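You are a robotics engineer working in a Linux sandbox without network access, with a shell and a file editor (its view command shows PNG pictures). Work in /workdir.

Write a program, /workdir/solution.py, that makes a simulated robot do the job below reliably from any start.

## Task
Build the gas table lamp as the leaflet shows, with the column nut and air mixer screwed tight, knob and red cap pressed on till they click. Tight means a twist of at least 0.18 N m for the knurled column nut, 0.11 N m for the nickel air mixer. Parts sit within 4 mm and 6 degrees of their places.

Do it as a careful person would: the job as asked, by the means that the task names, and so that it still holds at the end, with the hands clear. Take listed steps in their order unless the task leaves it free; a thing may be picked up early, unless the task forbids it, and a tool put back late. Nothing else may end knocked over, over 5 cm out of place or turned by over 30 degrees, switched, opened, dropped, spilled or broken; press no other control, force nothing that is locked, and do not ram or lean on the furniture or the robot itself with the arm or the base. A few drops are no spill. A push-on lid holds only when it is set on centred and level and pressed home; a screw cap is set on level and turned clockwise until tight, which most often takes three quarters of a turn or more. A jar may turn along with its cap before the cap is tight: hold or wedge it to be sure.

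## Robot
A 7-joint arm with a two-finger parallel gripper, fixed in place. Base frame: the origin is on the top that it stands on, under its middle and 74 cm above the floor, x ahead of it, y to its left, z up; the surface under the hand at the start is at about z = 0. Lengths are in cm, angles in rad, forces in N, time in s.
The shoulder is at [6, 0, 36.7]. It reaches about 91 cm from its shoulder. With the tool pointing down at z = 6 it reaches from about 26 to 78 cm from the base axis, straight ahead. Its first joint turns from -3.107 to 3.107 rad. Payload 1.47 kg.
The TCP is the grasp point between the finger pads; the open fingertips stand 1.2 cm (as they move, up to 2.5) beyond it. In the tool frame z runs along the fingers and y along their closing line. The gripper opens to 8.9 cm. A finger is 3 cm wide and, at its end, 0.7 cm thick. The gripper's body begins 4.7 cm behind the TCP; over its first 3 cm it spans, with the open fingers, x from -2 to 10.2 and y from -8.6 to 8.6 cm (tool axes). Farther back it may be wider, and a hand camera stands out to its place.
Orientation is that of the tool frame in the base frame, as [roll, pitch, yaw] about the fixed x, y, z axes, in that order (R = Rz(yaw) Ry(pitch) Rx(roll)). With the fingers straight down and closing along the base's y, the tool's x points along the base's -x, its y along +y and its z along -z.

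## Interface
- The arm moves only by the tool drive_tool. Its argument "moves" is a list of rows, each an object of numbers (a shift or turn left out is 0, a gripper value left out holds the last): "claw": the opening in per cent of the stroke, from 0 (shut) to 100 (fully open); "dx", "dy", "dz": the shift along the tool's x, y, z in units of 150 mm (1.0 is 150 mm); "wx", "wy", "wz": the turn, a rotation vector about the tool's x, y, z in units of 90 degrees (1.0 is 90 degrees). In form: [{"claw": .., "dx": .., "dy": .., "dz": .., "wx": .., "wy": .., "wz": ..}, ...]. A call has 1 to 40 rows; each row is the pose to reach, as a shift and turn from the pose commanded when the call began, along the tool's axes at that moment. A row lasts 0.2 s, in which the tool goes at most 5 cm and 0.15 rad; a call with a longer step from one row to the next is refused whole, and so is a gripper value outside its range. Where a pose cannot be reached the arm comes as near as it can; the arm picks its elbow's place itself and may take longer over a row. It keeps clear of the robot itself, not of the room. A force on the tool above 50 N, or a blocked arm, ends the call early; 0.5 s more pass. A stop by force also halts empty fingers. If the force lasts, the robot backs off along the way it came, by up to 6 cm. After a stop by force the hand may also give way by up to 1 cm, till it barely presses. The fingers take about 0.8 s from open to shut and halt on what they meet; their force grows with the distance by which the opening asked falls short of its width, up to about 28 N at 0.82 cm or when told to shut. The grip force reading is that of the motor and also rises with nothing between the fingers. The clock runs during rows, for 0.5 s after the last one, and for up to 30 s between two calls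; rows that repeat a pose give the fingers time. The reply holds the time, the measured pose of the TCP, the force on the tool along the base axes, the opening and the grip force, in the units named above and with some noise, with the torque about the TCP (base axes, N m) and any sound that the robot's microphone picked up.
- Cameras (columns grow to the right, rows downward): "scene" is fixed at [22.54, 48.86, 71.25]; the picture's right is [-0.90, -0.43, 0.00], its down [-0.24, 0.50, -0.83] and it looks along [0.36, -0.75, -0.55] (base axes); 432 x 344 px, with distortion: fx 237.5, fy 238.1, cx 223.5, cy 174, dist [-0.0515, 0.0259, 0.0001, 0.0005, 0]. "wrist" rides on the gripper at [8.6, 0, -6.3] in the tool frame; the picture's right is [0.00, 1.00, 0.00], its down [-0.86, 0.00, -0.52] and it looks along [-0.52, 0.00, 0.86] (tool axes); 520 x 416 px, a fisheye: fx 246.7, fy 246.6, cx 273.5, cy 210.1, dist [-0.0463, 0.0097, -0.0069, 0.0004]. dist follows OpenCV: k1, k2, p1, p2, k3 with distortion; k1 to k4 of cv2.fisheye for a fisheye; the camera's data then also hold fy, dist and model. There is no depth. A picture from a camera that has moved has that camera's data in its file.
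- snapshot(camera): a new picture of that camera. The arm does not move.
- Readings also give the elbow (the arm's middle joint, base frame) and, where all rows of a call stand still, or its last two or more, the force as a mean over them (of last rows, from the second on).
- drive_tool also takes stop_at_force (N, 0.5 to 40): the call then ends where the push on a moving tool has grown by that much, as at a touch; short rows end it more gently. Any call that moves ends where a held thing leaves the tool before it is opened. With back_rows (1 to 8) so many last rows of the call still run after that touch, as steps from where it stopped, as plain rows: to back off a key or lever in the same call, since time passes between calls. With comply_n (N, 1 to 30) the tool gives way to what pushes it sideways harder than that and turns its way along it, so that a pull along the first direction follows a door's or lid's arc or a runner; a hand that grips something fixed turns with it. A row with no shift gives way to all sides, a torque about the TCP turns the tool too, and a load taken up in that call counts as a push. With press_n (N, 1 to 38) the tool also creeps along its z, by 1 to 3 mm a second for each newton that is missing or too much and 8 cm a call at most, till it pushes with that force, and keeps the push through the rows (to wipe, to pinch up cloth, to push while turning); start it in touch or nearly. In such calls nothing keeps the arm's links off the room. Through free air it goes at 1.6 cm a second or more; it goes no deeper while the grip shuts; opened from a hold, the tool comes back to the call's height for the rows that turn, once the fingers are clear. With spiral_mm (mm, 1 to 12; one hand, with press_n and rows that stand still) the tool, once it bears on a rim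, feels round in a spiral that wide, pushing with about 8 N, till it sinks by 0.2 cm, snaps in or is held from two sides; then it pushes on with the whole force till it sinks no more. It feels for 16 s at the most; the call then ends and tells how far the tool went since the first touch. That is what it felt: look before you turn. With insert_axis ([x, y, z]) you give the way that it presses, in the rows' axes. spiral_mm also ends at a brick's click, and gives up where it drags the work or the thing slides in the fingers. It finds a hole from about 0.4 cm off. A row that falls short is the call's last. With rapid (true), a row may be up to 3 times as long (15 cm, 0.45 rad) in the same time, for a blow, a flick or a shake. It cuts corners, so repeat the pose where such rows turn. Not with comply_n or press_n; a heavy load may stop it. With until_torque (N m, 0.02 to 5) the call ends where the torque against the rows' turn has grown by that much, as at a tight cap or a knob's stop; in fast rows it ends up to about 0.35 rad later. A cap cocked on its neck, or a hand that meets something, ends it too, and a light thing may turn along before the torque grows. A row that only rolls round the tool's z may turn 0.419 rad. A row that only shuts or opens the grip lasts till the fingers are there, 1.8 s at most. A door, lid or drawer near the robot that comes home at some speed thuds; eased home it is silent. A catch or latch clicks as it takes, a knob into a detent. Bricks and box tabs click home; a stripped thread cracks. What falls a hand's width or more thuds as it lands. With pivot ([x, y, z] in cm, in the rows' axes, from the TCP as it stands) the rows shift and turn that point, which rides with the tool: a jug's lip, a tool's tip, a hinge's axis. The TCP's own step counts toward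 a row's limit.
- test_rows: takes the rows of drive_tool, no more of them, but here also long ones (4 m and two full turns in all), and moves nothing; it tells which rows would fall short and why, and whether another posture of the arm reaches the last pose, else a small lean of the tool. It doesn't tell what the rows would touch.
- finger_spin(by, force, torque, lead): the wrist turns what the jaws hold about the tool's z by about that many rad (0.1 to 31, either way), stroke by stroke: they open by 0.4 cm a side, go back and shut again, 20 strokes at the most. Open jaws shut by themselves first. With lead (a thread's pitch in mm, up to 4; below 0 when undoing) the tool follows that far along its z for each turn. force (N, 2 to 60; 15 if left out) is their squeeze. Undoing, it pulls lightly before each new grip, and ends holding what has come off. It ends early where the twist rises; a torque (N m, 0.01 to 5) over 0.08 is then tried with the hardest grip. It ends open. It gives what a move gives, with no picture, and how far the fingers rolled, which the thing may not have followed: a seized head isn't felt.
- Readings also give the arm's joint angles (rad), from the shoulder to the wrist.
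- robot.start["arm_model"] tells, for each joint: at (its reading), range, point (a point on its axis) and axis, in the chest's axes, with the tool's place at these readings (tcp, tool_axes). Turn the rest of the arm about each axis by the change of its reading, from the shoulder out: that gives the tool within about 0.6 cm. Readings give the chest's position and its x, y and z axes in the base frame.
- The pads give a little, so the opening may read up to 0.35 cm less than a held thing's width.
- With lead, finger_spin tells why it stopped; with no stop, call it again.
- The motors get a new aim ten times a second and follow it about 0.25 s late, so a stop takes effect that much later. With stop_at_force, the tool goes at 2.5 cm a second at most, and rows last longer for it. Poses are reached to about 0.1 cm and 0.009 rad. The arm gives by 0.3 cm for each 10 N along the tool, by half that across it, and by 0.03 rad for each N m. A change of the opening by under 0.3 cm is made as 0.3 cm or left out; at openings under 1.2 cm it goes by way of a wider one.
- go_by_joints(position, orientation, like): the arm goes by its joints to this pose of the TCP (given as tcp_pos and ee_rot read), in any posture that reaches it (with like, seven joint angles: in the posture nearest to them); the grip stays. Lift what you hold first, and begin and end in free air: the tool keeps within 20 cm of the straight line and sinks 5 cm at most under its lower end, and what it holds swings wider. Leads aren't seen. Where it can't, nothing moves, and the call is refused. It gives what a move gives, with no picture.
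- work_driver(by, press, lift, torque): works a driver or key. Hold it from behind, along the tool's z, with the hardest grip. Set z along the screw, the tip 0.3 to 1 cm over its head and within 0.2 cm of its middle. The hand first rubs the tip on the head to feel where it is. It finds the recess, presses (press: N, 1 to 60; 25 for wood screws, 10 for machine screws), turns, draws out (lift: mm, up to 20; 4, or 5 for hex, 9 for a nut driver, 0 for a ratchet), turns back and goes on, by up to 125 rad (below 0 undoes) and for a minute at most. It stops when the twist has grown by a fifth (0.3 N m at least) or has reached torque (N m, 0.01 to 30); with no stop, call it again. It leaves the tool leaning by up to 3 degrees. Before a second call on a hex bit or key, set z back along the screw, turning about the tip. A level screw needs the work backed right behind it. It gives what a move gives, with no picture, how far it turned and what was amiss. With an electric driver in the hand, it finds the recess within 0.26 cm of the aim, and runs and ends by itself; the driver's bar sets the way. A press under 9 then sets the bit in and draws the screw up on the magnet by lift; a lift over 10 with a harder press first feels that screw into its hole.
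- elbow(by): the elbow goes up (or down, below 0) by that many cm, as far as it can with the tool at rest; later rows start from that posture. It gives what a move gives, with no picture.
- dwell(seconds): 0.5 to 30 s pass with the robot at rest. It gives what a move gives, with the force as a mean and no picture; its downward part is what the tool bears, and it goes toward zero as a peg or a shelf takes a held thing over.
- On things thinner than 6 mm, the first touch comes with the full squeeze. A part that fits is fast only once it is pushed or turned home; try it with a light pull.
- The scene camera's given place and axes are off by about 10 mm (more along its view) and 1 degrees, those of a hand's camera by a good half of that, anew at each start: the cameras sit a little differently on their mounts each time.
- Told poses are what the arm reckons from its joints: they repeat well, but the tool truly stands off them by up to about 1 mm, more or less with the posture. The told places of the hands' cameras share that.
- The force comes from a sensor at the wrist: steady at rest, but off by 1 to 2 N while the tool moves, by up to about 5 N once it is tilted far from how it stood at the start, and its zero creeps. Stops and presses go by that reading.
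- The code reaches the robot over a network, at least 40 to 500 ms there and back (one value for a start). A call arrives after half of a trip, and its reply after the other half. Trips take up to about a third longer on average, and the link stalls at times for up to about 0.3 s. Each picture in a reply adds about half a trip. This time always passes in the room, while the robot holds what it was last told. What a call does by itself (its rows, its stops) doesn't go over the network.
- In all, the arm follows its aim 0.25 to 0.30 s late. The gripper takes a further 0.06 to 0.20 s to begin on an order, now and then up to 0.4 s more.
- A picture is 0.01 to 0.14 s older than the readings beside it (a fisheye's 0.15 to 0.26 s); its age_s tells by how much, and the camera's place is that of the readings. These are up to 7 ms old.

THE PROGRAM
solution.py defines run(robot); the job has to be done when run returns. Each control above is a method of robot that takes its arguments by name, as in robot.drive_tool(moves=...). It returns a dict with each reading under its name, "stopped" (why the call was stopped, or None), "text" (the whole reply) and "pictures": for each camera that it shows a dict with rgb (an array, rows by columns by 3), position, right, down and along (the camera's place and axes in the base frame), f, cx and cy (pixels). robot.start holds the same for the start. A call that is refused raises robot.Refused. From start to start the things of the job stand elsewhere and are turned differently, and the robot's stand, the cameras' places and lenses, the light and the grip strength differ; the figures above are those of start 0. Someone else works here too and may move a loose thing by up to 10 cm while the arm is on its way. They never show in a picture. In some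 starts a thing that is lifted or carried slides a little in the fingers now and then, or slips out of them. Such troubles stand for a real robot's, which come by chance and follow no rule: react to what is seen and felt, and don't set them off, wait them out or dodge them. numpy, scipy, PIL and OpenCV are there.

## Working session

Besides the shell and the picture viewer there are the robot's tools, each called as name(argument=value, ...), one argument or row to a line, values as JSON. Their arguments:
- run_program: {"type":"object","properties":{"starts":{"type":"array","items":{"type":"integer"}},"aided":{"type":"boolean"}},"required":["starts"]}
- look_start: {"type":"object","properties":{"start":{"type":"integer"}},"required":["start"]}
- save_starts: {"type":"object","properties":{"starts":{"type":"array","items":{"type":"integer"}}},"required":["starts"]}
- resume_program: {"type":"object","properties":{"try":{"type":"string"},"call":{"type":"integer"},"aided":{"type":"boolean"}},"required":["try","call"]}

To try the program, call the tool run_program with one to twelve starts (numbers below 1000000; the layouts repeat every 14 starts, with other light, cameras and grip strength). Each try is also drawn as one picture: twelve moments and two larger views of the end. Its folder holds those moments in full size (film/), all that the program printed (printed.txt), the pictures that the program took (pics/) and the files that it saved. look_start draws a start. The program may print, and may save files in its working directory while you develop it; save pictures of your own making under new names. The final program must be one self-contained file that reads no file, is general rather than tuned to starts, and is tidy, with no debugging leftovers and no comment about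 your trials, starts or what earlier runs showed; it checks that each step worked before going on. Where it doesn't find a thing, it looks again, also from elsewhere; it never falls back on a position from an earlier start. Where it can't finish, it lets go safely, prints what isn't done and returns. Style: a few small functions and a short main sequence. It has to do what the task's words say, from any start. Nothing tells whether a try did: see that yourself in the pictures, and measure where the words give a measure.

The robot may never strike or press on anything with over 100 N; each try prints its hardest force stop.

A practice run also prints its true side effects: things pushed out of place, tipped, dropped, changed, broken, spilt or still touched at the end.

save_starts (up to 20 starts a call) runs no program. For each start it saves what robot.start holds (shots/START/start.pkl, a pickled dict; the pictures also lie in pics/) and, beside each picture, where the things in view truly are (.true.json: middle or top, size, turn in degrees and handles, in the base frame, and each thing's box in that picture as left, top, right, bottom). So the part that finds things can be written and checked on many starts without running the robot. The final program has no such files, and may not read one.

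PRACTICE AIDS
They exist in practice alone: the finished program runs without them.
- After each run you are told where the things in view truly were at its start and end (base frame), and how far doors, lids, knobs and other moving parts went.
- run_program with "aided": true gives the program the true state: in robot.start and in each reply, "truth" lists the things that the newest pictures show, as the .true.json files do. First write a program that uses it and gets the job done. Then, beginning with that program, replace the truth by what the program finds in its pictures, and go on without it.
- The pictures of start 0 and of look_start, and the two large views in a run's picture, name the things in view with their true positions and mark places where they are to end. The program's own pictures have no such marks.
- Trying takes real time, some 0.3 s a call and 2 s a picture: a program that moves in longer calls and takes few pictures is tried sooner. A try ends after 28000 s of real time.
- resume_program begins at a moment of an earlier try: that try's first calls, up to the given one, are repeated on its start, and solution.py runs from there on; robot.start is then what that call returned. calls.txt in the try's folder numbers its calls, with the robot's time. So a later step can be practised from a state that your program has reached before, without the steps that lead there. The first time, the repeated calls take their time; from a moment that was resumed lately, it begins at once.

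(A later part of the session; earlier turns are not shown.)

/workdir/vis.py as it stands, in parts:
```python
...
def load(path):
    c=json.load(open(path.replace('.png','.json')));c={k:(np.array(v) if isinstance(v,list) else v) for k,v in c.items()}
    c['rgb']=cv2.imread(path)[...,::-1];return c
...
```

```bash
cd /workdir && ls && cat see.py const0.py dbg.py arm.py
```

```text
arm.py
ba.py
cal0.pkl
cal1.py
calib.py
const0.py
dbg.py
e1.py
e2.py
e3.py
e4.py
e5.py
kit.py
lib0.py
m1.py
mounts.pkl
pfit.py
pics
prof.py
prof2.py
runs
see.py
shots
solution.py
start0
t_cal.py
t_cal2.py
t_conf.py
t_find.py
v
vis.py
import itertools

import cv2
import numpy as np
from scipy.optimize import least_squares
from scipy.spatial.transform import Rotation

UP = np.array([0.0, 0.0, 1.0])


def unit(v):
    return v / np.linalg.norm(v, axis=-1, keepdims=True)


def lattice(*axes):
    return np.stack(np.meshgrid(*axes, indexing="ij"), -1).reshape(-1, len(axes))


def fingertip(gap):
    """How far the fingertips stand beyond the TCP at this opening; they swing on links."""
    return np.sqrt(5.5 ** 2 - (gap / 2 - 0.9) ** 2) - 3.0


class View:
    """A wrist picture, its edges, and the pose of the hand that took it."""

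    def __init__(self, picture, tcp, axes, gap, mount, mask_hand=True):
        self.lens, self.rgb = picture, picture["rgb"]
        self.tcp, self.axes, self.gap = tcp, axes, gap
        self.eye, self.frame = tcp + axes @ mount[:3], axes @ Rotation.from_rotvec(mount[3:]).as_matrix()
        self.free = np.zeros(2 * np.array(self.rgb.shape[:2]), np.float32)
        cv2.circle(self.free, (int(2 * picture["cx"]), int(2 * picture["cy"])), int(2.06 * picture["f"]), 1, -1)
        if mask_hand:
            self.mask_hand()
        fine = np.dstack([edge_field(self.rgb), np.ones_like(self.free)]) * self.free[..., None]
        self.fields = {"fine": fine, "coarse": cv2.GaussianBlur(fine, None, 2.2)}

    def project(self, points):
        x, y, z = np.moveaxis(np.float32(points - self.eye) @ np.float32(self.frame), -1, 0)
        radius = np.sqrt(x * x + y * y) + 1e-9
        angle = np.arctan2(radius, z)
        scale = angle * np.polyval(np.float32([*self.lens["dist"][::-1], 1]), np.minimum(angle, 1.3) ** 2) / radius
        return self.lens["cx"] + self.lens["f"] * x * scale, self.lens["cy"] + self.lens["fy"] * y * scale

    def mask_hand(self):
        half, tip = self.gap / 2, fingertip(self.gap)
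        boxes = [((-1.6, 1.6), (half - 0.08, half + 1.2), (tip + 0.1, tip - 4.2)),
                 ((-2.0, 2.0), (half + 0.3, half + 3.0), (tip - 3.8, -4.7)),
                 ((-2.0, 3.8), (0.0, 4.5), (-4.6, -6.0))]
        for (xs, ys, zs), side in itertools.product(boxes, (1, -1)):
            corners = self.tcp + lattice(xs, side * np.array(ys), zs) @ self.axes.T
            cv2.fillConvexPoly(self.free, cv2.convexHull(np.int32(2 * np.column_stack(self.project(corners)))), 0)

    def support(self, points, tangents, shifts, field):
        """For each shift of a contour: the edge strength along it, and how many of its points show."""
        du, dv = np.subtract(self.project(points + 0.05 * tangents), self.project(points))
        twice = 2 * np.arctan2(du, -dv)
        u, v = self.project(points + shifts[:, None])
        found = cv2.remap(self.fields[field], 2 * u + 0.5, 2 * v + 0.5, cv2.INTER_LINEAR)
        return np.array([found[..., 0] @ np.cos(twice) + found[..., 1] @ np.sin(twice), found[..., 2].sum(1)])


def edge_field(rgb):
    """Edge strength (0 to 1) times cos and sin of twice the edge's direction, at double size."""
    image = cv2.resize(np.sqrt(rgb.astype(np.float32) + 20), None, fx=2, fy=2, interpolation=cv2.INTER_CUBIC)
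    grey = image.mean(2, keepdims=True)
    image = cv2.GaussianBlur(grey + 1.5 * (image - grey), None, 1.2)
    gx, gy = cv2.Scharr(image, -1, 1, 0), cv2.Scharr(image, -1, 0, 1)
    xx, yy, xy = (gx * gx).sum(2), (gy * gy).sum(2), (gx * gy).sum(2)
    size = np.sqrt(xx + yy) + 1e-6
    peak = cv2.GaussianBlur(cv2.dilate(size, np.ones((7, 7))), None, 1.5)
    return np.dstack([xx - yy, 2 * xy]) / (size * (peak + 3 * np.median(size)))[..., None]


def contour(profile, eye, spacing):
    """Points and tangents of the rims and outlines of a turned shape that show from eye."""
    profile = np.array(profile, float)
    steps = np.diff(profile, axis=0)
    bends = np.abs(np.diff(np.unwrap(np.arctan2(steps[:, 1], steps[:, 0]))))
    rows = []
    for r, z in profile[:-1][np.r_[True, bends > 0.7]]:
        rows += [(r, z, a, 0, 0, 1) for a in np.linspace(0, 2 * np.pi, int(2 * np.pi * r / spacing), endpoint=False)]
    for (r, z), (dr, dz) in zip(profile, steps):
        graze = (r + dr * (eye[2] - z) / dz) / np.hypot(*eye[:2]) if dz > 0 else 1
        count = int(np.hypot(dr, dz) / spacing + 0.7) if abs(graze) < 1 else 0
        rows += [(r + dr * t, z + dz * t, side * np.arccos(graze), dr, dz, 0)
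                 for t in (np.arange(count) + 0.5) / max(count, 1) for side in (1, -1)]
    r, z, angle, dr, dz, around = np.array(rows).T
    cos, sin = np.cos(angle + np.arctan2(eye[1], eye[0])), np.sin(angle + np.arctan2(eye[1], eye[0]))
    points = np.column_stack([r * cos, r * sin, z])
    tangents = unit(np.column_stack([dr * cos - around * sin, dr * sin + around * cos, dz]))
    solid = cv2.fillPoly(np.zeros((600, 400), np.uint8), [np.int32(np.round(profile * 50))], 1)
    rays = 50 * (points[:, None] + unit(eye - points)[:, None] * np.linspace(0.35, 2.8, 32)[:, None] ** 2)
    rays = np.float32(rays)
    shown = ~cv2.remap(cv2.erode(solid, None), np.hypot(rays[..., 0], rays[..., 1]), rays[..., 2].copy(), 0).any(1)
    return points[shown], tangents[shown]


def best_shift(traces, spans, step):
    """The shift, within the spans (vectors), that lays (view, points, tangents) best on the edges."""
    counts = [max(1, round(np.linalg.norm(span) / step)) for span in spans]
    shifts = lattice(*[np.linspace(-1, 1, 2 * n + 1) for n in counts]) @ np.array(spans)
    field = "coarse" if step > 0.12 else "fine"
    strength, shown = sum(view.support(points, tangents, shifts, field) for view, points, tangents in traces)
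    scores = strength / np.maximum(shown, 0.5 * sum(len(points) for _, points, _ in traces))
    return shifts[scores.argmax()], scores.max()


def fit(views, profile, place, spans, steps=(0.2, 0.06, 0.015), tilt=np.eye(3)):
    """Where near place the shape's base lies, and how well its contour matches there (0 to 1)."""
    spans = np.array(spans, float)
    for step in steps:
        spacing = (0.4 if step > 0.12 else 0.15) * np.sqrt(np.max(profile) / 2)
        contours = [contour(profile, (view.eye - place) @ tilt, spacing) for view in views]
        traces = [(view, place + p @ tilt.T, t @ tilt.T) for view, (p, t) in zip(views, contours)]
        shift, score = best_shift(traces, spans, step)
        place, spans = place + shift, unit(spans) * step
    return place, score
SHOULDER = np.array([6.0, 0.0, 36.7])
REACH = 64.5
MOUNT = np.r_[8.6, 0.0, -6.35, Rotation.from_euler("xyz", [-31.15, 0, 90], degrees=True).as_rotvec()]
import pickle, time  #DEBUG
np.set_printoptions(precision=2, suppress=True, linewidth=200)  #DEBUG
SHOTS, TAG, LOG = [], [""], []  #DEBUG
def log(r): LOG.append(f"{TAG[0]} t={r['time']} {r['tcp_pos']} {r['ee_rot']} F={r['wrist_force']} M={r['moment']} g={r['finger_gap']} {r['grip_force']} " + " | ".join(l for l in r['text'].split('\n') if l.split(':')[0] not in ('time','tcp_pos','ee_rot','wrist_force','moment','finger_gap','grip_force','joint angles','elbow','chest position','chest axes') and not l.startswith('joints allow')) + f" ## {r['joint angles']}")  #DEBUG
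def dump(): pickle.dump(SHOTS, open('shots.pkl', 'wb')); open('log.txt', 'w').write('\n'.join(LOG)+'\n')  #DEBUG

# ---------------------------------------------------------------- the arm

def hand_axes(bearing, lean):
    """Tool axes with the camera's side toward bearing and the fingers leaning that way (degrees)."""
    return Rotation.from_euler("xyz", [180, -lean, bearing], degrees=True).as_matrix()


def wrap(degrees):
    return (degrees + 180) % 360 - 180


def azimuth(point):
    return np.degrees(np.arctan2(point[1] - SHOULDER[1], point[0] - SHOULDER[0]))


def stretch(tcp, axes):
    """The distance from shoulder to wrist that this pose takes."""
    x, y, z = (SHOULDER - tcp) @ axes
    return np.hypot(np.hypot(x, y) - 7.6, z + 24.7)


class Arm:
    """Moves in base coordinates, and remembers the last readings."""

    def __init__(self, robot):
        self.robot, self.mount, self.claw = robot, MOUNT, 100.0
        self.read(robot.start)
        self.aim, self.aim_axes = self.tcp, self.axes

    def read(self, reply):
        self.reply, self.gap = reply, reply["finger_gap"]
        self.tcp, self.force = np.array(reply["tcp_pos"]), np.array(reply["wrist_force"])
        self.axes = Rotation.from_euler("xyz", reply["ee_rot"]).as_matrix()
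        self.bearing = np.degrees(np.arctan2(self.axes[0, 1], -self.axes[1, 1]))
        self.lean = np.degrees(np.arcsin(self.axes[2, 0]))
        log(reply)  #DEBUG

    def follow(self, poses, **options):
        """Drive through the poses, one a row; False if the arm was stopped on the way."""
        for first in range(0, len(poses), 40):
            rows = []
            for tcp, axes in poses[first:first + 40]:
                shift = (tcp - self.aim) @ self.aim_axes / 15
                turn = Rotation.from_matrix(self.aim_axes.T @ axes).as_rotvec() / (np.pi / 2)
                rows.append(dict(zip(("claw", "dx", "dy", "dz", "wx", "wy", "wz"), map(float, (self.claw, *shift, *turn)))))
            self.read(self.robot.drive_tool(moves=rows, **options))
            arrived = not self.reply["stopped"] and np.linalg.norm(self.tcp - tcp) < 0.4
            trust = 0.25 if arrived and "press_n" not in options else 1.0
            self.aim = tcp + trust * (self.tcp - tcp)
            self.aim_axes = axes @ (Rotation.from_matrix(axes.T @ self.axes) ** trust).as_matrix()
            if not arrived:
                return False
        return True

    def go(self, tcp, bearing=None, lean=None, step=4.0, rest=0, **options):
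        """Move along a line, drawn in where it leaves the reach; the wrist turns within its range."""
        turn = lift = 0
        if bearing is not None:
            out, back = azimuth(tcp), azimuth(self.tcp)
            turn = wrap(bearing - out) - wrap(self.bearing - back) + wrap(out - back)
            lift = lean - self.lean
        count = int(max(np.linalg.norm(tcp - self.aim) / step, np.hypot(turn, lift) / 7.5)) + 1
        poses = []
        for left in 1 - np.arange(1, count + 1) / count:
            axes = self.aim_axes if bearing is None else hand_axes(bearing - left * turn, lean - left * lift)
            point = tcp + left * (self.aim - tcp)
            while stretch(point, axes) > REACH:
                point = point + 0.05 * unit((SHOULDER - point) * [1, 1, 0])
            poses.append((point, axes))
        return self.follow(poses + poses[-1:] * rest, **options)

    def look(self):
        picture = self.robot.snapshot(camera="wrist")["pictures"]["wrist"]
        SHOTS.append((TAG[0], picture, self.tcp, self.axes, self.gap, self.mount))  #DEBUG
        return View(picture, self.tcp, self.axes, self.gap, self.mount)

    def look_from(self, eye, bearing, lean):
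        self.go(eye - hand_axes(bearing, lean) @ self.mount[:3], bearing, lean, rest=2)
        return self.look()
```

```bash
cd /workdir && cat kit.py calib.py e5.py
```

```text
# ---------------------------------------------------------------- the kit

def shape(text):
    return np.array([point.split(",") for point in text.split()], float)


# Half cross-sections as "radius,height": up the outside, over the top, down the bore.
PROFILES = {name: shape(text) for name, text in {
    "foot": "6.58,0 6.58,.55 6,.9 5.5,1.2 3,1.5 .46,1.6 .46,10 .4,10.2 0,10.2 0,0",
    "valve": ".9,.8 .9,2.9 .45,2.9 .45,.8",
    "nipple": ".73,1.2 .73,1.8 .4,1.8 .4,3.05 .25,3.2 0,3.25 0,1.2",
    "holder": "1.15,0 1.15,1.15 .7,1.15 .7,0",
    "red cap": ".8,0 .8,1.63 0,1.8 0,0",
    "knob": ".35,0 .35,1.2 .6,1.2 .6,2 1.3,2 1.3,2.9 0,3 0,0",
    "foot cover": "2.89,0 2.89,.65 1.8,1.13 .5,1.38 .5,0",
    "spindle": "1.3,0 1.3,.2 1.06,.45 1.28,1 1.08,1.6 1.22,1.8 1.22,2 .49,2 .49,0",
    "china ball": "1.1,0 1.85,.55 2.2,1.1 2.28,1.5 2.2,1.9 1.85,2.45 1.1,3 .5,3 .5,0",
    "collar": "1.38,0 1.4,.9 1.2,1 .52,.98 .52,0",
    "column nut": "1.3,0 1.3,1.33 .4,1.6 .4,2.35 .27,2.6 0,2.6 0,0",
    "air mixer": "1.6,0 1.6,.35 1.18,.37 1.18,2.78 .78,2.78 .7,0",
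    "shutter ring": "1.48,0 1.5,1.6 1.24,1.57 1.24,0",
    "mixing tube": ".66,0 .66,1.4 1.18,1.4 1.18,2.5 .66,2.55 .66,4.75 .48,4.8 .48,0",
    "gallery": "2.95,0 2.95,.33 2.55,.33 2.55,1.62 2.3,1.62 2.28,.33 .7,.33 .7,0",
    "burner head": "1.33,0 1.35,.4 .98,.4 .98,1.9 .75,2 .75,0",
    "mantle": "1.34,0 1.35,1.18 1.25,1.2 1.2,3.5 .95,4.2 .55,4.75 0,5 0,0",
    "shade carrier": "6.48,0 6.5,.8 6.32,.75 6.2,.3 5.52,.3 5.52,0 2.95,0 2.95,1.12 2.58,1.12 2.58,0",
    "chimney": "2.2,0 2.2,10 1.97,10 1.97,0",
    "shade": "6.14,0 5.95,1.4 5.45,2.65 4.75,3.7 3.8,4.55 2.6,5.15 2.57,6.75 2.3,6.8 2.3,0",
    "shade crown": "2.95,0 2.95,1 2.85,1.2 2.28,1.2 2.28,0",
    "smoke cowl": "1.9,0 1.9,.8 2.4,.8 2.4,1.08 .68,2.05 .68,2.98 0,3.2 0,0",
}.items()}

def rays(view, pixels):
    """Unit directions, in the camera's axes, of fisheye pixels."""
    lens = view.lens
    flat = (pixels - [lens["cx"], lens["cy"]]) / [lens["f"], lens["fy"]]
    angle = radius = np.linalg.norm(flat, axis=1, keepdims=True)
    for _ in range(8):
        angle = radius / np.polyval([*lens["dist"][::-1], 1], angle ** 2)
    return np.hstack([unit(flat) * np.sin(angle), np.cos(angle)])


def matched_rays(views):
    """Features seen twice: the two views' numbers, and the two directions."""
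    sift, found, numbers, directions = cv2.SIFT_create(contrastThreshold=0.02, enable_precise_upscale=True), [], [], []
    for view in views:
        keys, looks = sift.detectAndCompute(view.rgb, np.uint8(view.free[::2, ::2]))
        found.append((rays(view, np.array([key.pt for key in keys])), looks))
    for i, j in itertools.combinations(range(len(views)), 2):
        for best, second in cv2.BFMatcher().knnMatch(found[i][1], found[j][1], k=2):
            if best.distance < 0.75 * second.distance:
                numbers.append((i, j))
                directions.append((found[i][0][best.queryIdx], found[j][0][best.trainIdx]))
    return np.array(numbers), np.array(directions)


def tcp_in_camera(views, mount):
    """Where the TCP lies in the camera's axes, by the outline of the open fingers."""
    picture = dict(views[0].lens, rgb=np.mean([view.rgb for view in views], 0))
    view = View(picture, np.zeros(3), np.eye(3), views[0].gap, mount, mask_hand=False)
    pad, tip = view.gap / 2 + 0.06, fingertip(view.gap) - 0.1
    edges = np.array([[(1.33, pad, tip), (-1.47, pad, tip)], [(-1.47, pad, tip), (-1.47, pad, tip - 3.5)],
                      [(1.43, pad + 0.2, tip + 0.1), (1.43, pad + 0.7, tip + 0.1)],
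                      [(1.43, pad + 0.7, tip), (1.43, pad + 0.7, tip - 1.5)]])
    starts, ends = np.concatenate([edges, edges * [1, -1, 1]]).swapaxes(0, 1)
    points = np.linspace(starts, ends, 20)[2:-2].reshape(-1, 3)
    tangents, tcp = np.tile(unit(ends - starts), (16, 1)), np.zeros(3)
    for span, step in ((0.6, 0.06), (0.08, 0.01)):
        tcp = tcp + best_shift([(view, points + tcp, tangents)], span * np.eye(3), step)[0]
    return (tcp - view.eye) @ view.frame


def calibrate(views):
    """The camera's true place and turn on the hand: rays to a feature meet, the fingers show where they are."""
    numbers, directions = matched_rays(views)
    tcps, axes = np.array([view.tcp for view in views]), np.array([view.axes for view in views])

    def misses(mount):
        a, b = np.einsum("nkij,nkj->kni", (axes @ Rotation.from_rotvec(mount[3:]).as_matrix())[numbers], directions)
        base = np.diff((tcps + axes @ mount[:3])[numbers], axis=1)[:, 0]
        spread = np.sqrt(np.sum(np.cross(base, a) ** 2 + np.cross(base, b) ** 2, 1)) + 1e-9
        return views[0].lens["f"] * np.sum(np.cross(a, b) * base, 1) / spread

    def mount_at(turn):
        return np.r_[-Rotation.from_rotvec(turn).apply(tcp), turn]

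    mount = MOUNT
    for pixels in (5, 1.5, 0.5):
        mount = least_squares(misses, mount, loss="cauchy", f_scale=pixels, x_scale=[1, 1, 1, .03, .03, .03]).x
    tcp = tcp_in_camera(views, mount)
    return mount_at(least_squares(lambda turn: misses(mount_at(turn)), mount[3:], loss="cauchy", f_scale=0.5).x)
def find_trays(views):
    """Outlines of the blue felt trays in the views, as corner points."""
    xs, ys = np.arange(-40, 90, 0.5), np.arange(-100, 100, 0.5)
    ground = lattice(xs, ys, [0.9]).reshape(len(xs), len(ys), 3)
    votes = np.zeros(ground.shape[:2])
    for view in views:
        u, v = view.project(ground)
        rgb = cv2.remap(cv2.blur(view.rgb, (3, 3)), u, v, cv2.INTER_LINEAR).astype(float)
        weight = cv2.remap(view.free, 2 * u, 2 * v, cv2.INTER_LINEAR) * (np.linalg.norm(ground - view.eye, axis=2) < 70)
        votes += weight * np.where(rgb[..., 2] > 1.15 * rgb[..., 0] + 3, 2, -1)
    felt = cv2.morphologyEx(np.uint8(votes > 0), cv2.MORPH_OPEN, None)
    boxes = [cv2.minAreaRect(c) for c in cv2.findContours(cv2.morphologyEx(felt, cv2.MORPH_CLOSE, np.ones((7, 7))), cv2.RETR_EXTERNAL, cv2.CHAIN_APPROX_SIMPLE)[0]]
    print([(np.array(b[0])[::-1]/2+[xs[0],ys[0]],np.array(b[1])/2) for b in boxes if min(b[1])>10])
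    return [cv2.boxPoints(box)[:, ::-1] / 2 + [xs[0], ys[0]] for box in boxes if 40 < min(box[1]) and max(box[1]) < 76]

def run(robot):
    arm = Arm(robot)
    views = []
    first = azimuth(arm.tcp)
    for turn in (0, 35, -35, 70, -70):
        b = first + turn
        views.append(arm.look_from(np.r_[SHOULDER[:2] + 48 * hand_axes(b, 0)[:2, 0], 44], b, 10))
        trays = find_trays(views)
        if len(trays) == 2 and len(views) > 1: break
    trays.sort(key=lambda t: azimuth(t.mean(0)))
    middle = np.mean(trays, (0, 1))
    TAG[0] = 'cal'
    for turn in (-140, -70, 0, 70, 140):
        arm.go(np.r_[middle, 22], azimuth(middle) + turn, 0, rest=2); arm.look()
    for tray in trays:
        centre = tray.mean(0)
        for turn in (-40, 0, 40):
            b = azimuth(centre) + turn
            d = hand_axes(azimuth(centre) + 3 * turn, 0)[:2, 0]
            arm.look_from(np.r_[centre + 8 * d, 28], b, 25 if np.linalg.norm(centre) > 50 else 10)
    dump()
```

```bash
cd /workdir && cat t_find.py t_conf.py vis.py; ls start0/pics v runs runs/007_start0
```

```text
for f in 'see const0 dbg arm kit calib'.split(): exec(open(f+'.py').read())
import json,sys
def truth(s):
    T={}
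    for c in ('wrist','scene'):
        for t in json.load(open(f'shots/{s%14}/pics/000_{c}.true.json'))['things']: T[t['name']]=t
    out={n:np.array(t['centre'][:2]) for k,t in T.items() for n in PROFILES if k.endswith(n)}
    a=np.radians(T['bronze spindle']['yaw']+90);R=np.array([[np.cos(a),-np.sin(a)],[np.sin(a),np.cos(a)]])
    out['air mixer']=out['spindle']+R@[7,0];out['knob']=out['column nut']+R@[0,-6.6];out['red cap']=out['burner head']+R@[0,-6.6];out.setdefault('mixing tube',out['mantle']+R@[7,0])
    a=np.radians(T['table lamp foot']['yaw']);d=np.array([np.cos(a),np.sin(a)]);out['foot']=out['foot']-1.4*d;out['valve']=out['foot']+6.2*d;out['nipple']=out['foot']-5.2*d
    return out
if __name__=='__main__':
  M={}
  for s in (0,4,5,8,9,6):
    S=pickle.load(open(f'runs/007_start{s}/shots.pkl','rb'))
    m=M[s]=calibrate([View(*x[1:]) for x in S]);views=[View(*x[1:5],m) for x in S];T=truth(s)
    E=[]
    for n,p in T.items():
        p=np.r_[p,0 if n in('foot','valve','nipple') else .9]
        vs=sorted(views,key=lambda v:np.linalg.norm(v.eye-p))[:6]
        q,sc=fit(vs,PROFILES[n],p,np.eye(3)*.3,(.06,.015));E.append([*(q-p),sc])
    E=np.array(E);print(s,m[:3],E.mean(0),E.std(0));print('  z',E[:,2]);print('  s',E[:,3])
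  print(list(T))
  pickle.dump(M,open('mounts.pkl','wb'))
exec(open('t_find.py').read().split("if __name__")[0])
M=pickle.load(open('mounts.pkl','rb'))
def shows(view,p):
    u,v=view.project(p[None,None]);return cv2.remap(view.free,2*u,2*v,0)[0,0]>0
def colour(views,prof,place):
    out=[]
    top=prof[:prof[:,1].argmax()+1]
    for view in views:
        t=np.linspace(0,len(top)-1,12);r,z=[np.interp(t,np.arange(len(top)),top[:,k]) for k in (0,1)]
        a=np.arctan2(*(view.eye-place)[1::-1])+np.linspace(-1.2,1.2,9)[:,None]
        P=place+np.stack(np.broadcast_arrays((r-.12)*np.cos(a),(r-.12)*np.sin(a),z),-1)
        out.append(cv2.remap(view.rgb,*view.project(P),1).reshape(-1,3))
    c=np.log(np.vstack(out)+8.);return np.median(c[:,0]-c[:,1]),np.median(c[:,1]-c[:,2]),np.median(c[:,1])
COL={}
for s in M:
    S=pickle.load(open(f'runs/007_start{s}/shots.pkl','rb'));views=[View(*x[1:5],M[s]) for x in S];T=truth(s)
    for n,p in T.items():
        p=np.r_[p,0 if n in('foot','valve','nipple') else .9]
        vs=sorted([v for v in views if shows(v,p)],key=lambda v:np.linalg.norm(v.eye-p))[:5]
        COL.setdefault(n,[]).append(colour(vs,PROFILES[n],p))
    if s not in (6,): continue
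    tiles=lattice(np.arange(17,47,6),np.arange(-76,2,6),[.9])
    TV=[sorted([v for v in views if shows(v,p)],key=lambda v:np.linalg.norm(v.eye-p))[:5] for p in tiles]
    for n in T:
        if n in('valve','nipple'): continue
        t0=time.time()
        R=[fit(vs[:3],PROFILES[n],p*[1,1,n!='foot'],np.eye(3)[:2]*3,(.3,))+(vs,) for p,vs in zip(tiles,TV)]
        R.sort(key=lambda r:-r[1])
        R=[fit(vs,PROFILES[n],p,np.eye(3)[:2]*.4,(.08,))+(i,) for i,(p,_,vs) in enumerate(R[:10])];R.sort(key=lambda r:-r[1])
        def nm(p):
            k=min(T,key=lambda k:np.linalg.norm(T[k]-p[:2]));return f'{k}@{np.linalg.norm(T[k]-p[:2]):.1f}'
        print(n,f'{time.time()-t0:.1f}s',[(nm(p),round(float(sc),2),i) for p,sc,i in R[:4]])
for n,c in COL.items(): print(n,np.mean(c,0),np.std(c,0))
import pickle,cv2,numpy as np,json
np.set_printoptions(precision=3, suppress=True, linewidth=200)
def proj(c,P):
    P=np.asarray(P,float)-c['position']
    x,y,z=P@np.array(c['right']),P@np.array(c['down']),P@np.array(c['along'])
    r=np.hypot(x,y)+1e-12;t=np.arctan2(r,z);k=c['dist']
    d=t*(1+k[0]*t**2+k[1]*t**4+k[2]*t**6+k[3]*t**8)/r
    return np.stack([c['cx']+c['f']*x*d,c['cy']+c['fy']*y*d],-1)
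def persp(c,target,fov_cm,n=600,up=(0,0,1)):
    a=np.array(target,float)-c['position'];a/=np.linalg.norm(a)
    r=np.cross(a,up);r/=np.linalg.norm(r);d=np.cross(a,r)
    g=np.linspace(-.5,.5,n)*fov_cm
    P=np.array(target)+g[None,:,None]*r+g[:,None,None]*d
    uv=proj(c,P).astype('f4')
    return cv2.remap(c['rgb'][...,::-1],uv[...,0],uv[...,1],cv2.INTER_LANCZOS4)
def load(path):
    c=json.load(open(path.replace('.png','.json')));c={k:(np.array(v) if isinstance(v,list) else v) for k,v in c.items()}
    c['rgb']=cv2.imread(path)[...,::-1];return c
def grid(ims,w):
    ims=list(ims)
    while len(ims)%w: ims.append(ims[0]*0)
    return np.vstack([np.hstack(ims[i:i+w]) for i in range(0,len(ims),w)])
def ray(c,uv):
    K=np.array([[c['f'],0,c['cx']],[0,c['fy'],c['cy']],[0,0,1]])
    x,y=cv2.fisheye.undistortPoints(np.array([[uv]],float),K,np.array(c['dist'],float))[0,0]
    d=x*c['right']+y*c['down']+c['along'];return d/np.linalg.norm(d)
def tri(obs):
    A=0;b=0
    for c,uv in obs:
        d=ray(c,uv);M=np.eye(3)-np.outer(d,d);A=A+M;b=b+M@c['position']
    return np.linalg.solve(A,b)
def onz(c,uv,z):
    d=ray(c,uv);return c['position']+d*(z-c['position'][2])/d[2]
runs:
002_start1
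003_start0
004_start0
005_start0
006_start0
007_start0
007_start4
007_start5
007_start6
007_start8
007_start9

runs/007_start0:
calls.txt
film
film.png
log.txt
pics
printed.txt
shots.pkl
solution.py

start0/pics:
000_scene.json
000_scene.png
000_wrist.json
000_wrist.png

v:
a.png
b.png
c.png
w0.png
w1.png
```

View /workdir/runs/007_start0/film.png

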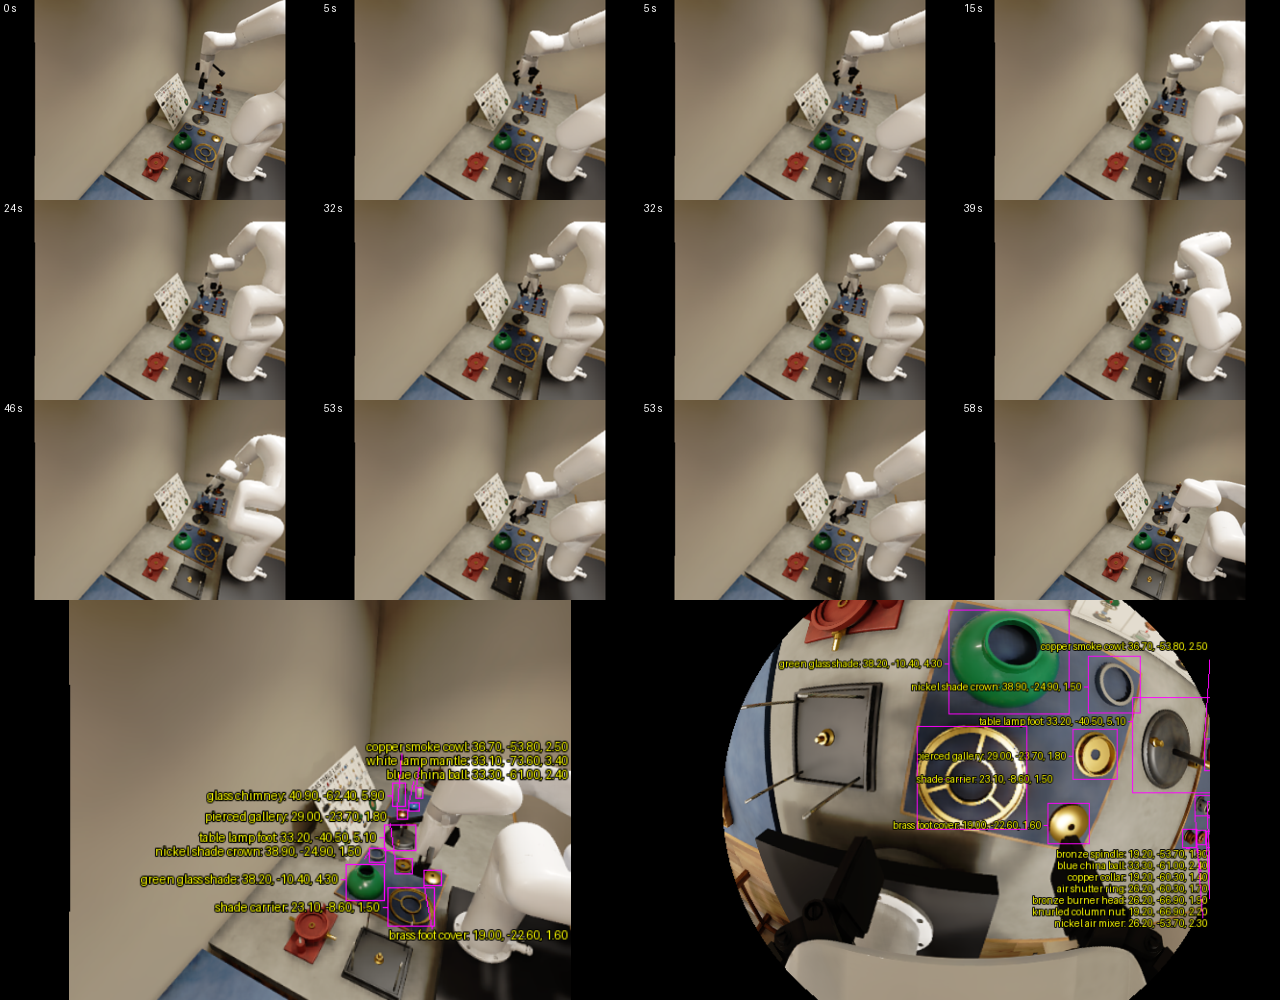

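```bash
cd /workdir && python3 -c "
import json
for t in json.load(open('shots/0/pics/000_wrist.true.json'))['things']: print(t)
d=json.load(open('shots/0/pics/000_wrist.true.json')); print([k for k in d if k!='things'])
for t in json.load(open('shots/0/pics/000_scene.true.json'))['things']: print(t['name'],t['centre'],t.get('size'))
"; cat runs/007_start0/log.txt | head -30; ls runs/007_start0/pics
```

```text
{'name': 'table lamp foot', 'centre': [33.2, -40.5, 5.1], 'size': [16.0, 13.2, 10.2], 'yaw': -91.0, 'tilt': 0, 'foot_top_z': [0.0, 10.2], 'box': [161, 80, 254, 158]}
{'name': 'brass foot cover', 'centre': [19.0, -22.6, 1.6], 'size': [5.8, 5.8, 1.4], 'yaw': -97.0, 'tilt': 0, 'foot_top_z': [0.9, 2.3], 'box': [293, 20, 333, 55]}
{'name': 'bronze spindle', 'centre': [19.2, -53.7, 1.9], 'size': [2.6, 2.6, 2.0], 'yaw': -90.0, 'tilt': 0, 'foot_top_z': [0.9, 2.9], 'box': [120, 48, 144, 70]}
{'name': 'blue china ball', 'centre': [33.3, -61.0, 2.4], 'size': [4.6, 4.6, 3.0], 'yaw': -90.0, 'tilt': 0, 'foot_top_z': [0.9, 3.9], 'box': [97, 122, 121, 150]}
{'name': 'copper collar', 'centre': [19.2, -60.3, 1.4], 'size': [2.8, 2.8, 1.0], 'yaw': -90.0, 'tilt': 0, 'foot_top_z': [0.9, 1.9], 'box': [97, 57, 116, 78]}
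{'name': 'air shutter ring', 'centre': [26.2, -60.3, 1.7], 'size': [3.0, 3.0, 1.6], 'yaw': -90.0, 'tilt': 0, 'foot_top_z': [0.9, 2.5], 'box': [98, 90, 118, 112]}
{'name': 'blued mixing tube', 'centre': [40.1, -73.6, 3.3], 'size': [2.4, 2.4, 4.8], 'yaw': -90.0, 'tilt': 0, 'foot_top_z': [0.9, 5.7], 'box': [68, 168, 82, 183]}
{'name': 'pierced gallery', 'centre': [29.0, -23.7, 1.8], 'size': [5.9, 5.9, 1.6], 'yaw': -97.0, 'tilt': 0, 'foot_top_z': [0.9, 2.6], 'box': [286, 75, 324, 111]}
{'name': 'bronze burner head', 'centre': [26.2, -66.9, 1.9], 'size': [2.7, 2.7, 2.0], 'yaw': -90.0, 'tilt': 0, 'foot_top_z': [0.9, 2.9], 'box': [78, 99, 95, 117]}
{'name': 'white lamp mantle', 'centre': [33.1, -73.6, 3.4], 'size': [2.7, 2.7, 5.0], 'yaw': -90.0, 'tilt': 0, 'foot_top_z': [0.9, 5.9], 'box': [60, 136, 80, 155]}
{'name': 'shade carrier', 'centre': [23.1, -8.6, 1.5], 'size': [13.0, 13.0, 1.1], 'yaw': -97.0, 'tilt': 0, 'foot_top_z': [0.9, 2.0], 'box': [347, 27, 433, 114]}
{'name': 'glass chimney', 'centre': [40.9, -62.4, 5.9], 'size': [4.4, 4.4, 10.0], 'yaw': -90.0, 'tilt': 0, 'foot_top_z': [0.9, 10.9], 'box': [81, 158, 124, 202]}
{'name': 'green glass shade', 'centre': [38.2, -10.4, 4.3], 'size': [12.3, 12.3, 6.8], 'yaw': -97.0, 'tilt': 0, 'foot_top_z': [0.9, 7.7], 'box': [340, 112, 409, 184]}
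{'name': 'nickel shade crown', 'centre': [38.9, -24.9, 1.5], 'size': [5.9, 5.9, 1.2], 'yaw': -97.0, 'tilt': 0, 'foot_top_z': [0.9, 2.1], 'box': [279, 132, 315, 167]}
{'name': 'copper smoke cowl', 'centre': [36.7, -53.8, 2.5], 'size': [4.8, 4.8, 3.2], 'yaw': -90.0, 'tilt': 0, 'foot_top_z': [0.9, 4.1], 'box': [129, 133, 154, 161]}
{'name': 'knurled column nut', 'centre': [19.2, -66.9, 2.2], 'size': [2.6, 2.6, 2.6], 'yaw': -90.0, 'tilt': 0, 'foot_top_z': [0.9, 3.5], 'box': [74, 66, 93, 87]}
['time_s']
table lamp foot [33.2, -40.5, 5.1] [16.0, 13.2, 10.2]
brass foot cover [19.0, -22.6, 1.6] [5.8, 5.8, 1.4]
bronze spindle [19.2, -53.7, 1.9] [2.6, 2.6, 2.0]
blue china ball [33.3, -61.0, 2.4] [4.6, 4.6, 3.0]
copper collar [19.2, -60.3, 1.4] [2.8, 2.8, 1.0]
air shutter ring [26.2, -60.3, 1.7] [3.0, 3.0, 1.6]
blued mixing tube [40.1, -73.6, 3.3] [2.4, 2.4, 4.8]
pierced gallery [29.0, -23.7, 1.8] [5.9, 5.9, 1.6]
bronze burner head [26.2, -66.9, 1.9] [2.7, 2.7, 2.0]
white lamp mantle [33.1, -73.6, 3.4] [2.7, 2.7, 5.0]
shade carrier [23.1, -8.6, 1.5] [13.0, 13.0, 1.1]
glass chimney [40.9, -62.4, 5.9] [4.4, 4.4, 10.0]
green glass shade [38.2, -10.4, 4.3] [12.3, 12.3, 6.8]
nickel shade crown [38.9, -24.9, 1.5] [5.9, 5.9, 1.2]
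copper smoke cowl [36.7, -53.8, 2.5] [4.8, 4.8, 3.2]
knurled column nut [19.2, -66.9, 2.2] [2.6, 2.6, 2.6]
 t=0.0 [34.35, -29.17, 35.29] [-3.142, 0.0, 3.141] F=[0.0, 0.0, 0.0] M=[0.0, 0.0, 0.0] g=8.88 0.1  ## [-0.862, -0.227, 0.056, 2.206, 0.014, 1.162, 2.33]
 t=4.7 [34.3, -29.13, 36.23] [-3.137, -0.173, -0.803] F=[0.3, 0.1, -0.1] M=[-0.02, 0.04, -0.02] g=8.88 0.0 mean force: [0.27, 0.23, -0.01] ## [-0.557, -0.377, -0.22, 2.351, -0.098, 0.986, 0.082]
 t=8.3 [45.87, -7.62, 36.21] [-3.141, -0.178, -0.187] F=[0.2, 0.1, 0.0] M=[0.0, 0.03, -0.01] g=8.88 0.0 mean force: [0.4, 0.45, 0.05] ## [-0.229, -0.372, 0.035, 2.358, 0.017, 0.976, -0.016]
cal t=15.4 [31.04, -39.72, 21.98] [-3.14, -0.002, 2.833] F=[0.4, 0.1, 0.1] M=[0.0, 0.05, 0.0] g=8.88 0.1 mean force: [0.22, 0.01, -0.02] ## [-0.845, 0.145, -0.164, 2.197, 0.028, 0.801, 2.423]
cal t=19.5 [31.05, -39.66, 22.06] [-3.14, -0.003, -2.232] F=[0.3, 0.3, -0.2] M=[-0.04, 0.05, 0.0] g=8.88 0.0 mean force: [0.23, 0.16, -0.08] ## [-0.904, 0.14, -0.105, 2.201, 0.017, 0.799, 1.213]
cal t=23.6 [31.06, -39.66, 22.03] [3.14, -0.004, -1.011] F=[0.3, -0.3, 0.0] M=[0.04, 0.04, -0.01] g=8.88 0.1 mean force: [0.25, -0.11, 0.02] ## [-1.058, 0.14, 0.052, 2.203, -0.012, 0.796, 0.012]
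cal t=27.7 [31.06, -39.67, 22.02] [3.138, -0.003, 0.215] F=[0.3, 0.3, 0.2] M=[-0.05, 0.05, -0.01] g=8.88 0.2 mean force: [0.34, 0.22, 0.19] ## [-1.115, 0.14, 0.11, 2.203, -0.017, 0.796, -1.21]
cal t=31.7 [31.07, -39.65, 22.01] [-3.138, 0.003, 1.436] F=[0.3, 0.1, 0.2] M=[-0.01, 0.04, 0.0] g=8.88 0.1 mean force: [0.24, 0.12, 0.09] ## [-1.173, 0.143, 0.169, 2.201, -0.04, 0.799, -2.414]
cal t=39.0 [24.76, -57.94, 18.61] [3.14, -0.436, -1.897] F=[0.0, 0.0, 0.1] M=[0.01, 0.0, -0.02] g=8.88 0.1 mean force: [-0.09, -0.01, 0.13] ## [-0.567, 0.581, -0.67, 1.983, 0.11, 0.37, 0.703]
cal t=42.3 [32.04, -66.63, 18.6] [3.138, -0.437, -1.194] F=[0.0, 0.0, -0.1] M=[0.01, 0.0, -0.01] g=8.88 0.1 mean force: [0.29, -0.28, -0.2] ## [-1.089, 0.742, -0.129, 1.564, 0.178, 0.41, -0.117]
cal t=45.6 [31.59, -55.28, 18.64] [-3.138, -0.438, -0.505] F=[-0.2, 0.1, 0.1] M=[-0.02, -0.03, -0.01] g=8.88 0.1 mean force: [-0.13, 0.2, 0.06] ## [-1.532, 0.496, 0.374, 1.976, 0.311, 0.384, -0.997]
cal t=49.6 [23.24, -19.34, 20.04] [-3.14, -0.22, -1.115] F=[0.1, 0.0, 0.1] M=[0.02, 0.01, -0.01] g=8.88 0.0 out of reach, approached as far as the arm can: row 11 (row 11: the arm would meet the robot's body; short by 3.7 cm and 0.07 rad) ## [-1.168, -0.81, 0.565, 3.096, 0.553, 0.63, -0.028]
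cal t=52.7 [31.72, -15.58, 20.21] [3.14, -0.169, -0.552] F=[0.1, 0.1, -0.1] M=[-0.01, 0.0, -0.01] g=8.88 0.1 mean force: [0.3, 0.17, -0.1] ## [-0.988, -0.545, 0.55, 2.93, 0.497, 0.571, -0.337]
cal t=56.9 [24.1, -8.38, 20.28] [-3.14, -0.177, 0.15] F=[0.4, 0.0, 0.0] M=[0.01, 0.06, -0.01] g=8.88 0.0 mean force: [-0.55, -0.48, -0.5] ## [0.08, -1.497, -0.977, 3.159, -0.965, 1.312, -0.058]
000_scene.json
000_scene.png
000_wrist.json
000_wrist.png
002_wrist.json
002_wrist.png
005_wrist.json
005_wrist.png
008_wrist.json
008_wrist.png
010_wrist.json
010_wrist.png
013_wrist.json
013_wrist.png
015_wrist.json
015_wrist.png
018_wrist.json
018_wrist.png
021_wrist.json
021_wrist.png
023_wrist.json
023_wrist.png
026_wrist.json
026_wrist.png
028_wrist.json
028_wrist.png
031_wrist.json
031_wrist.png
033_wrist.json
033_wrist.png
```

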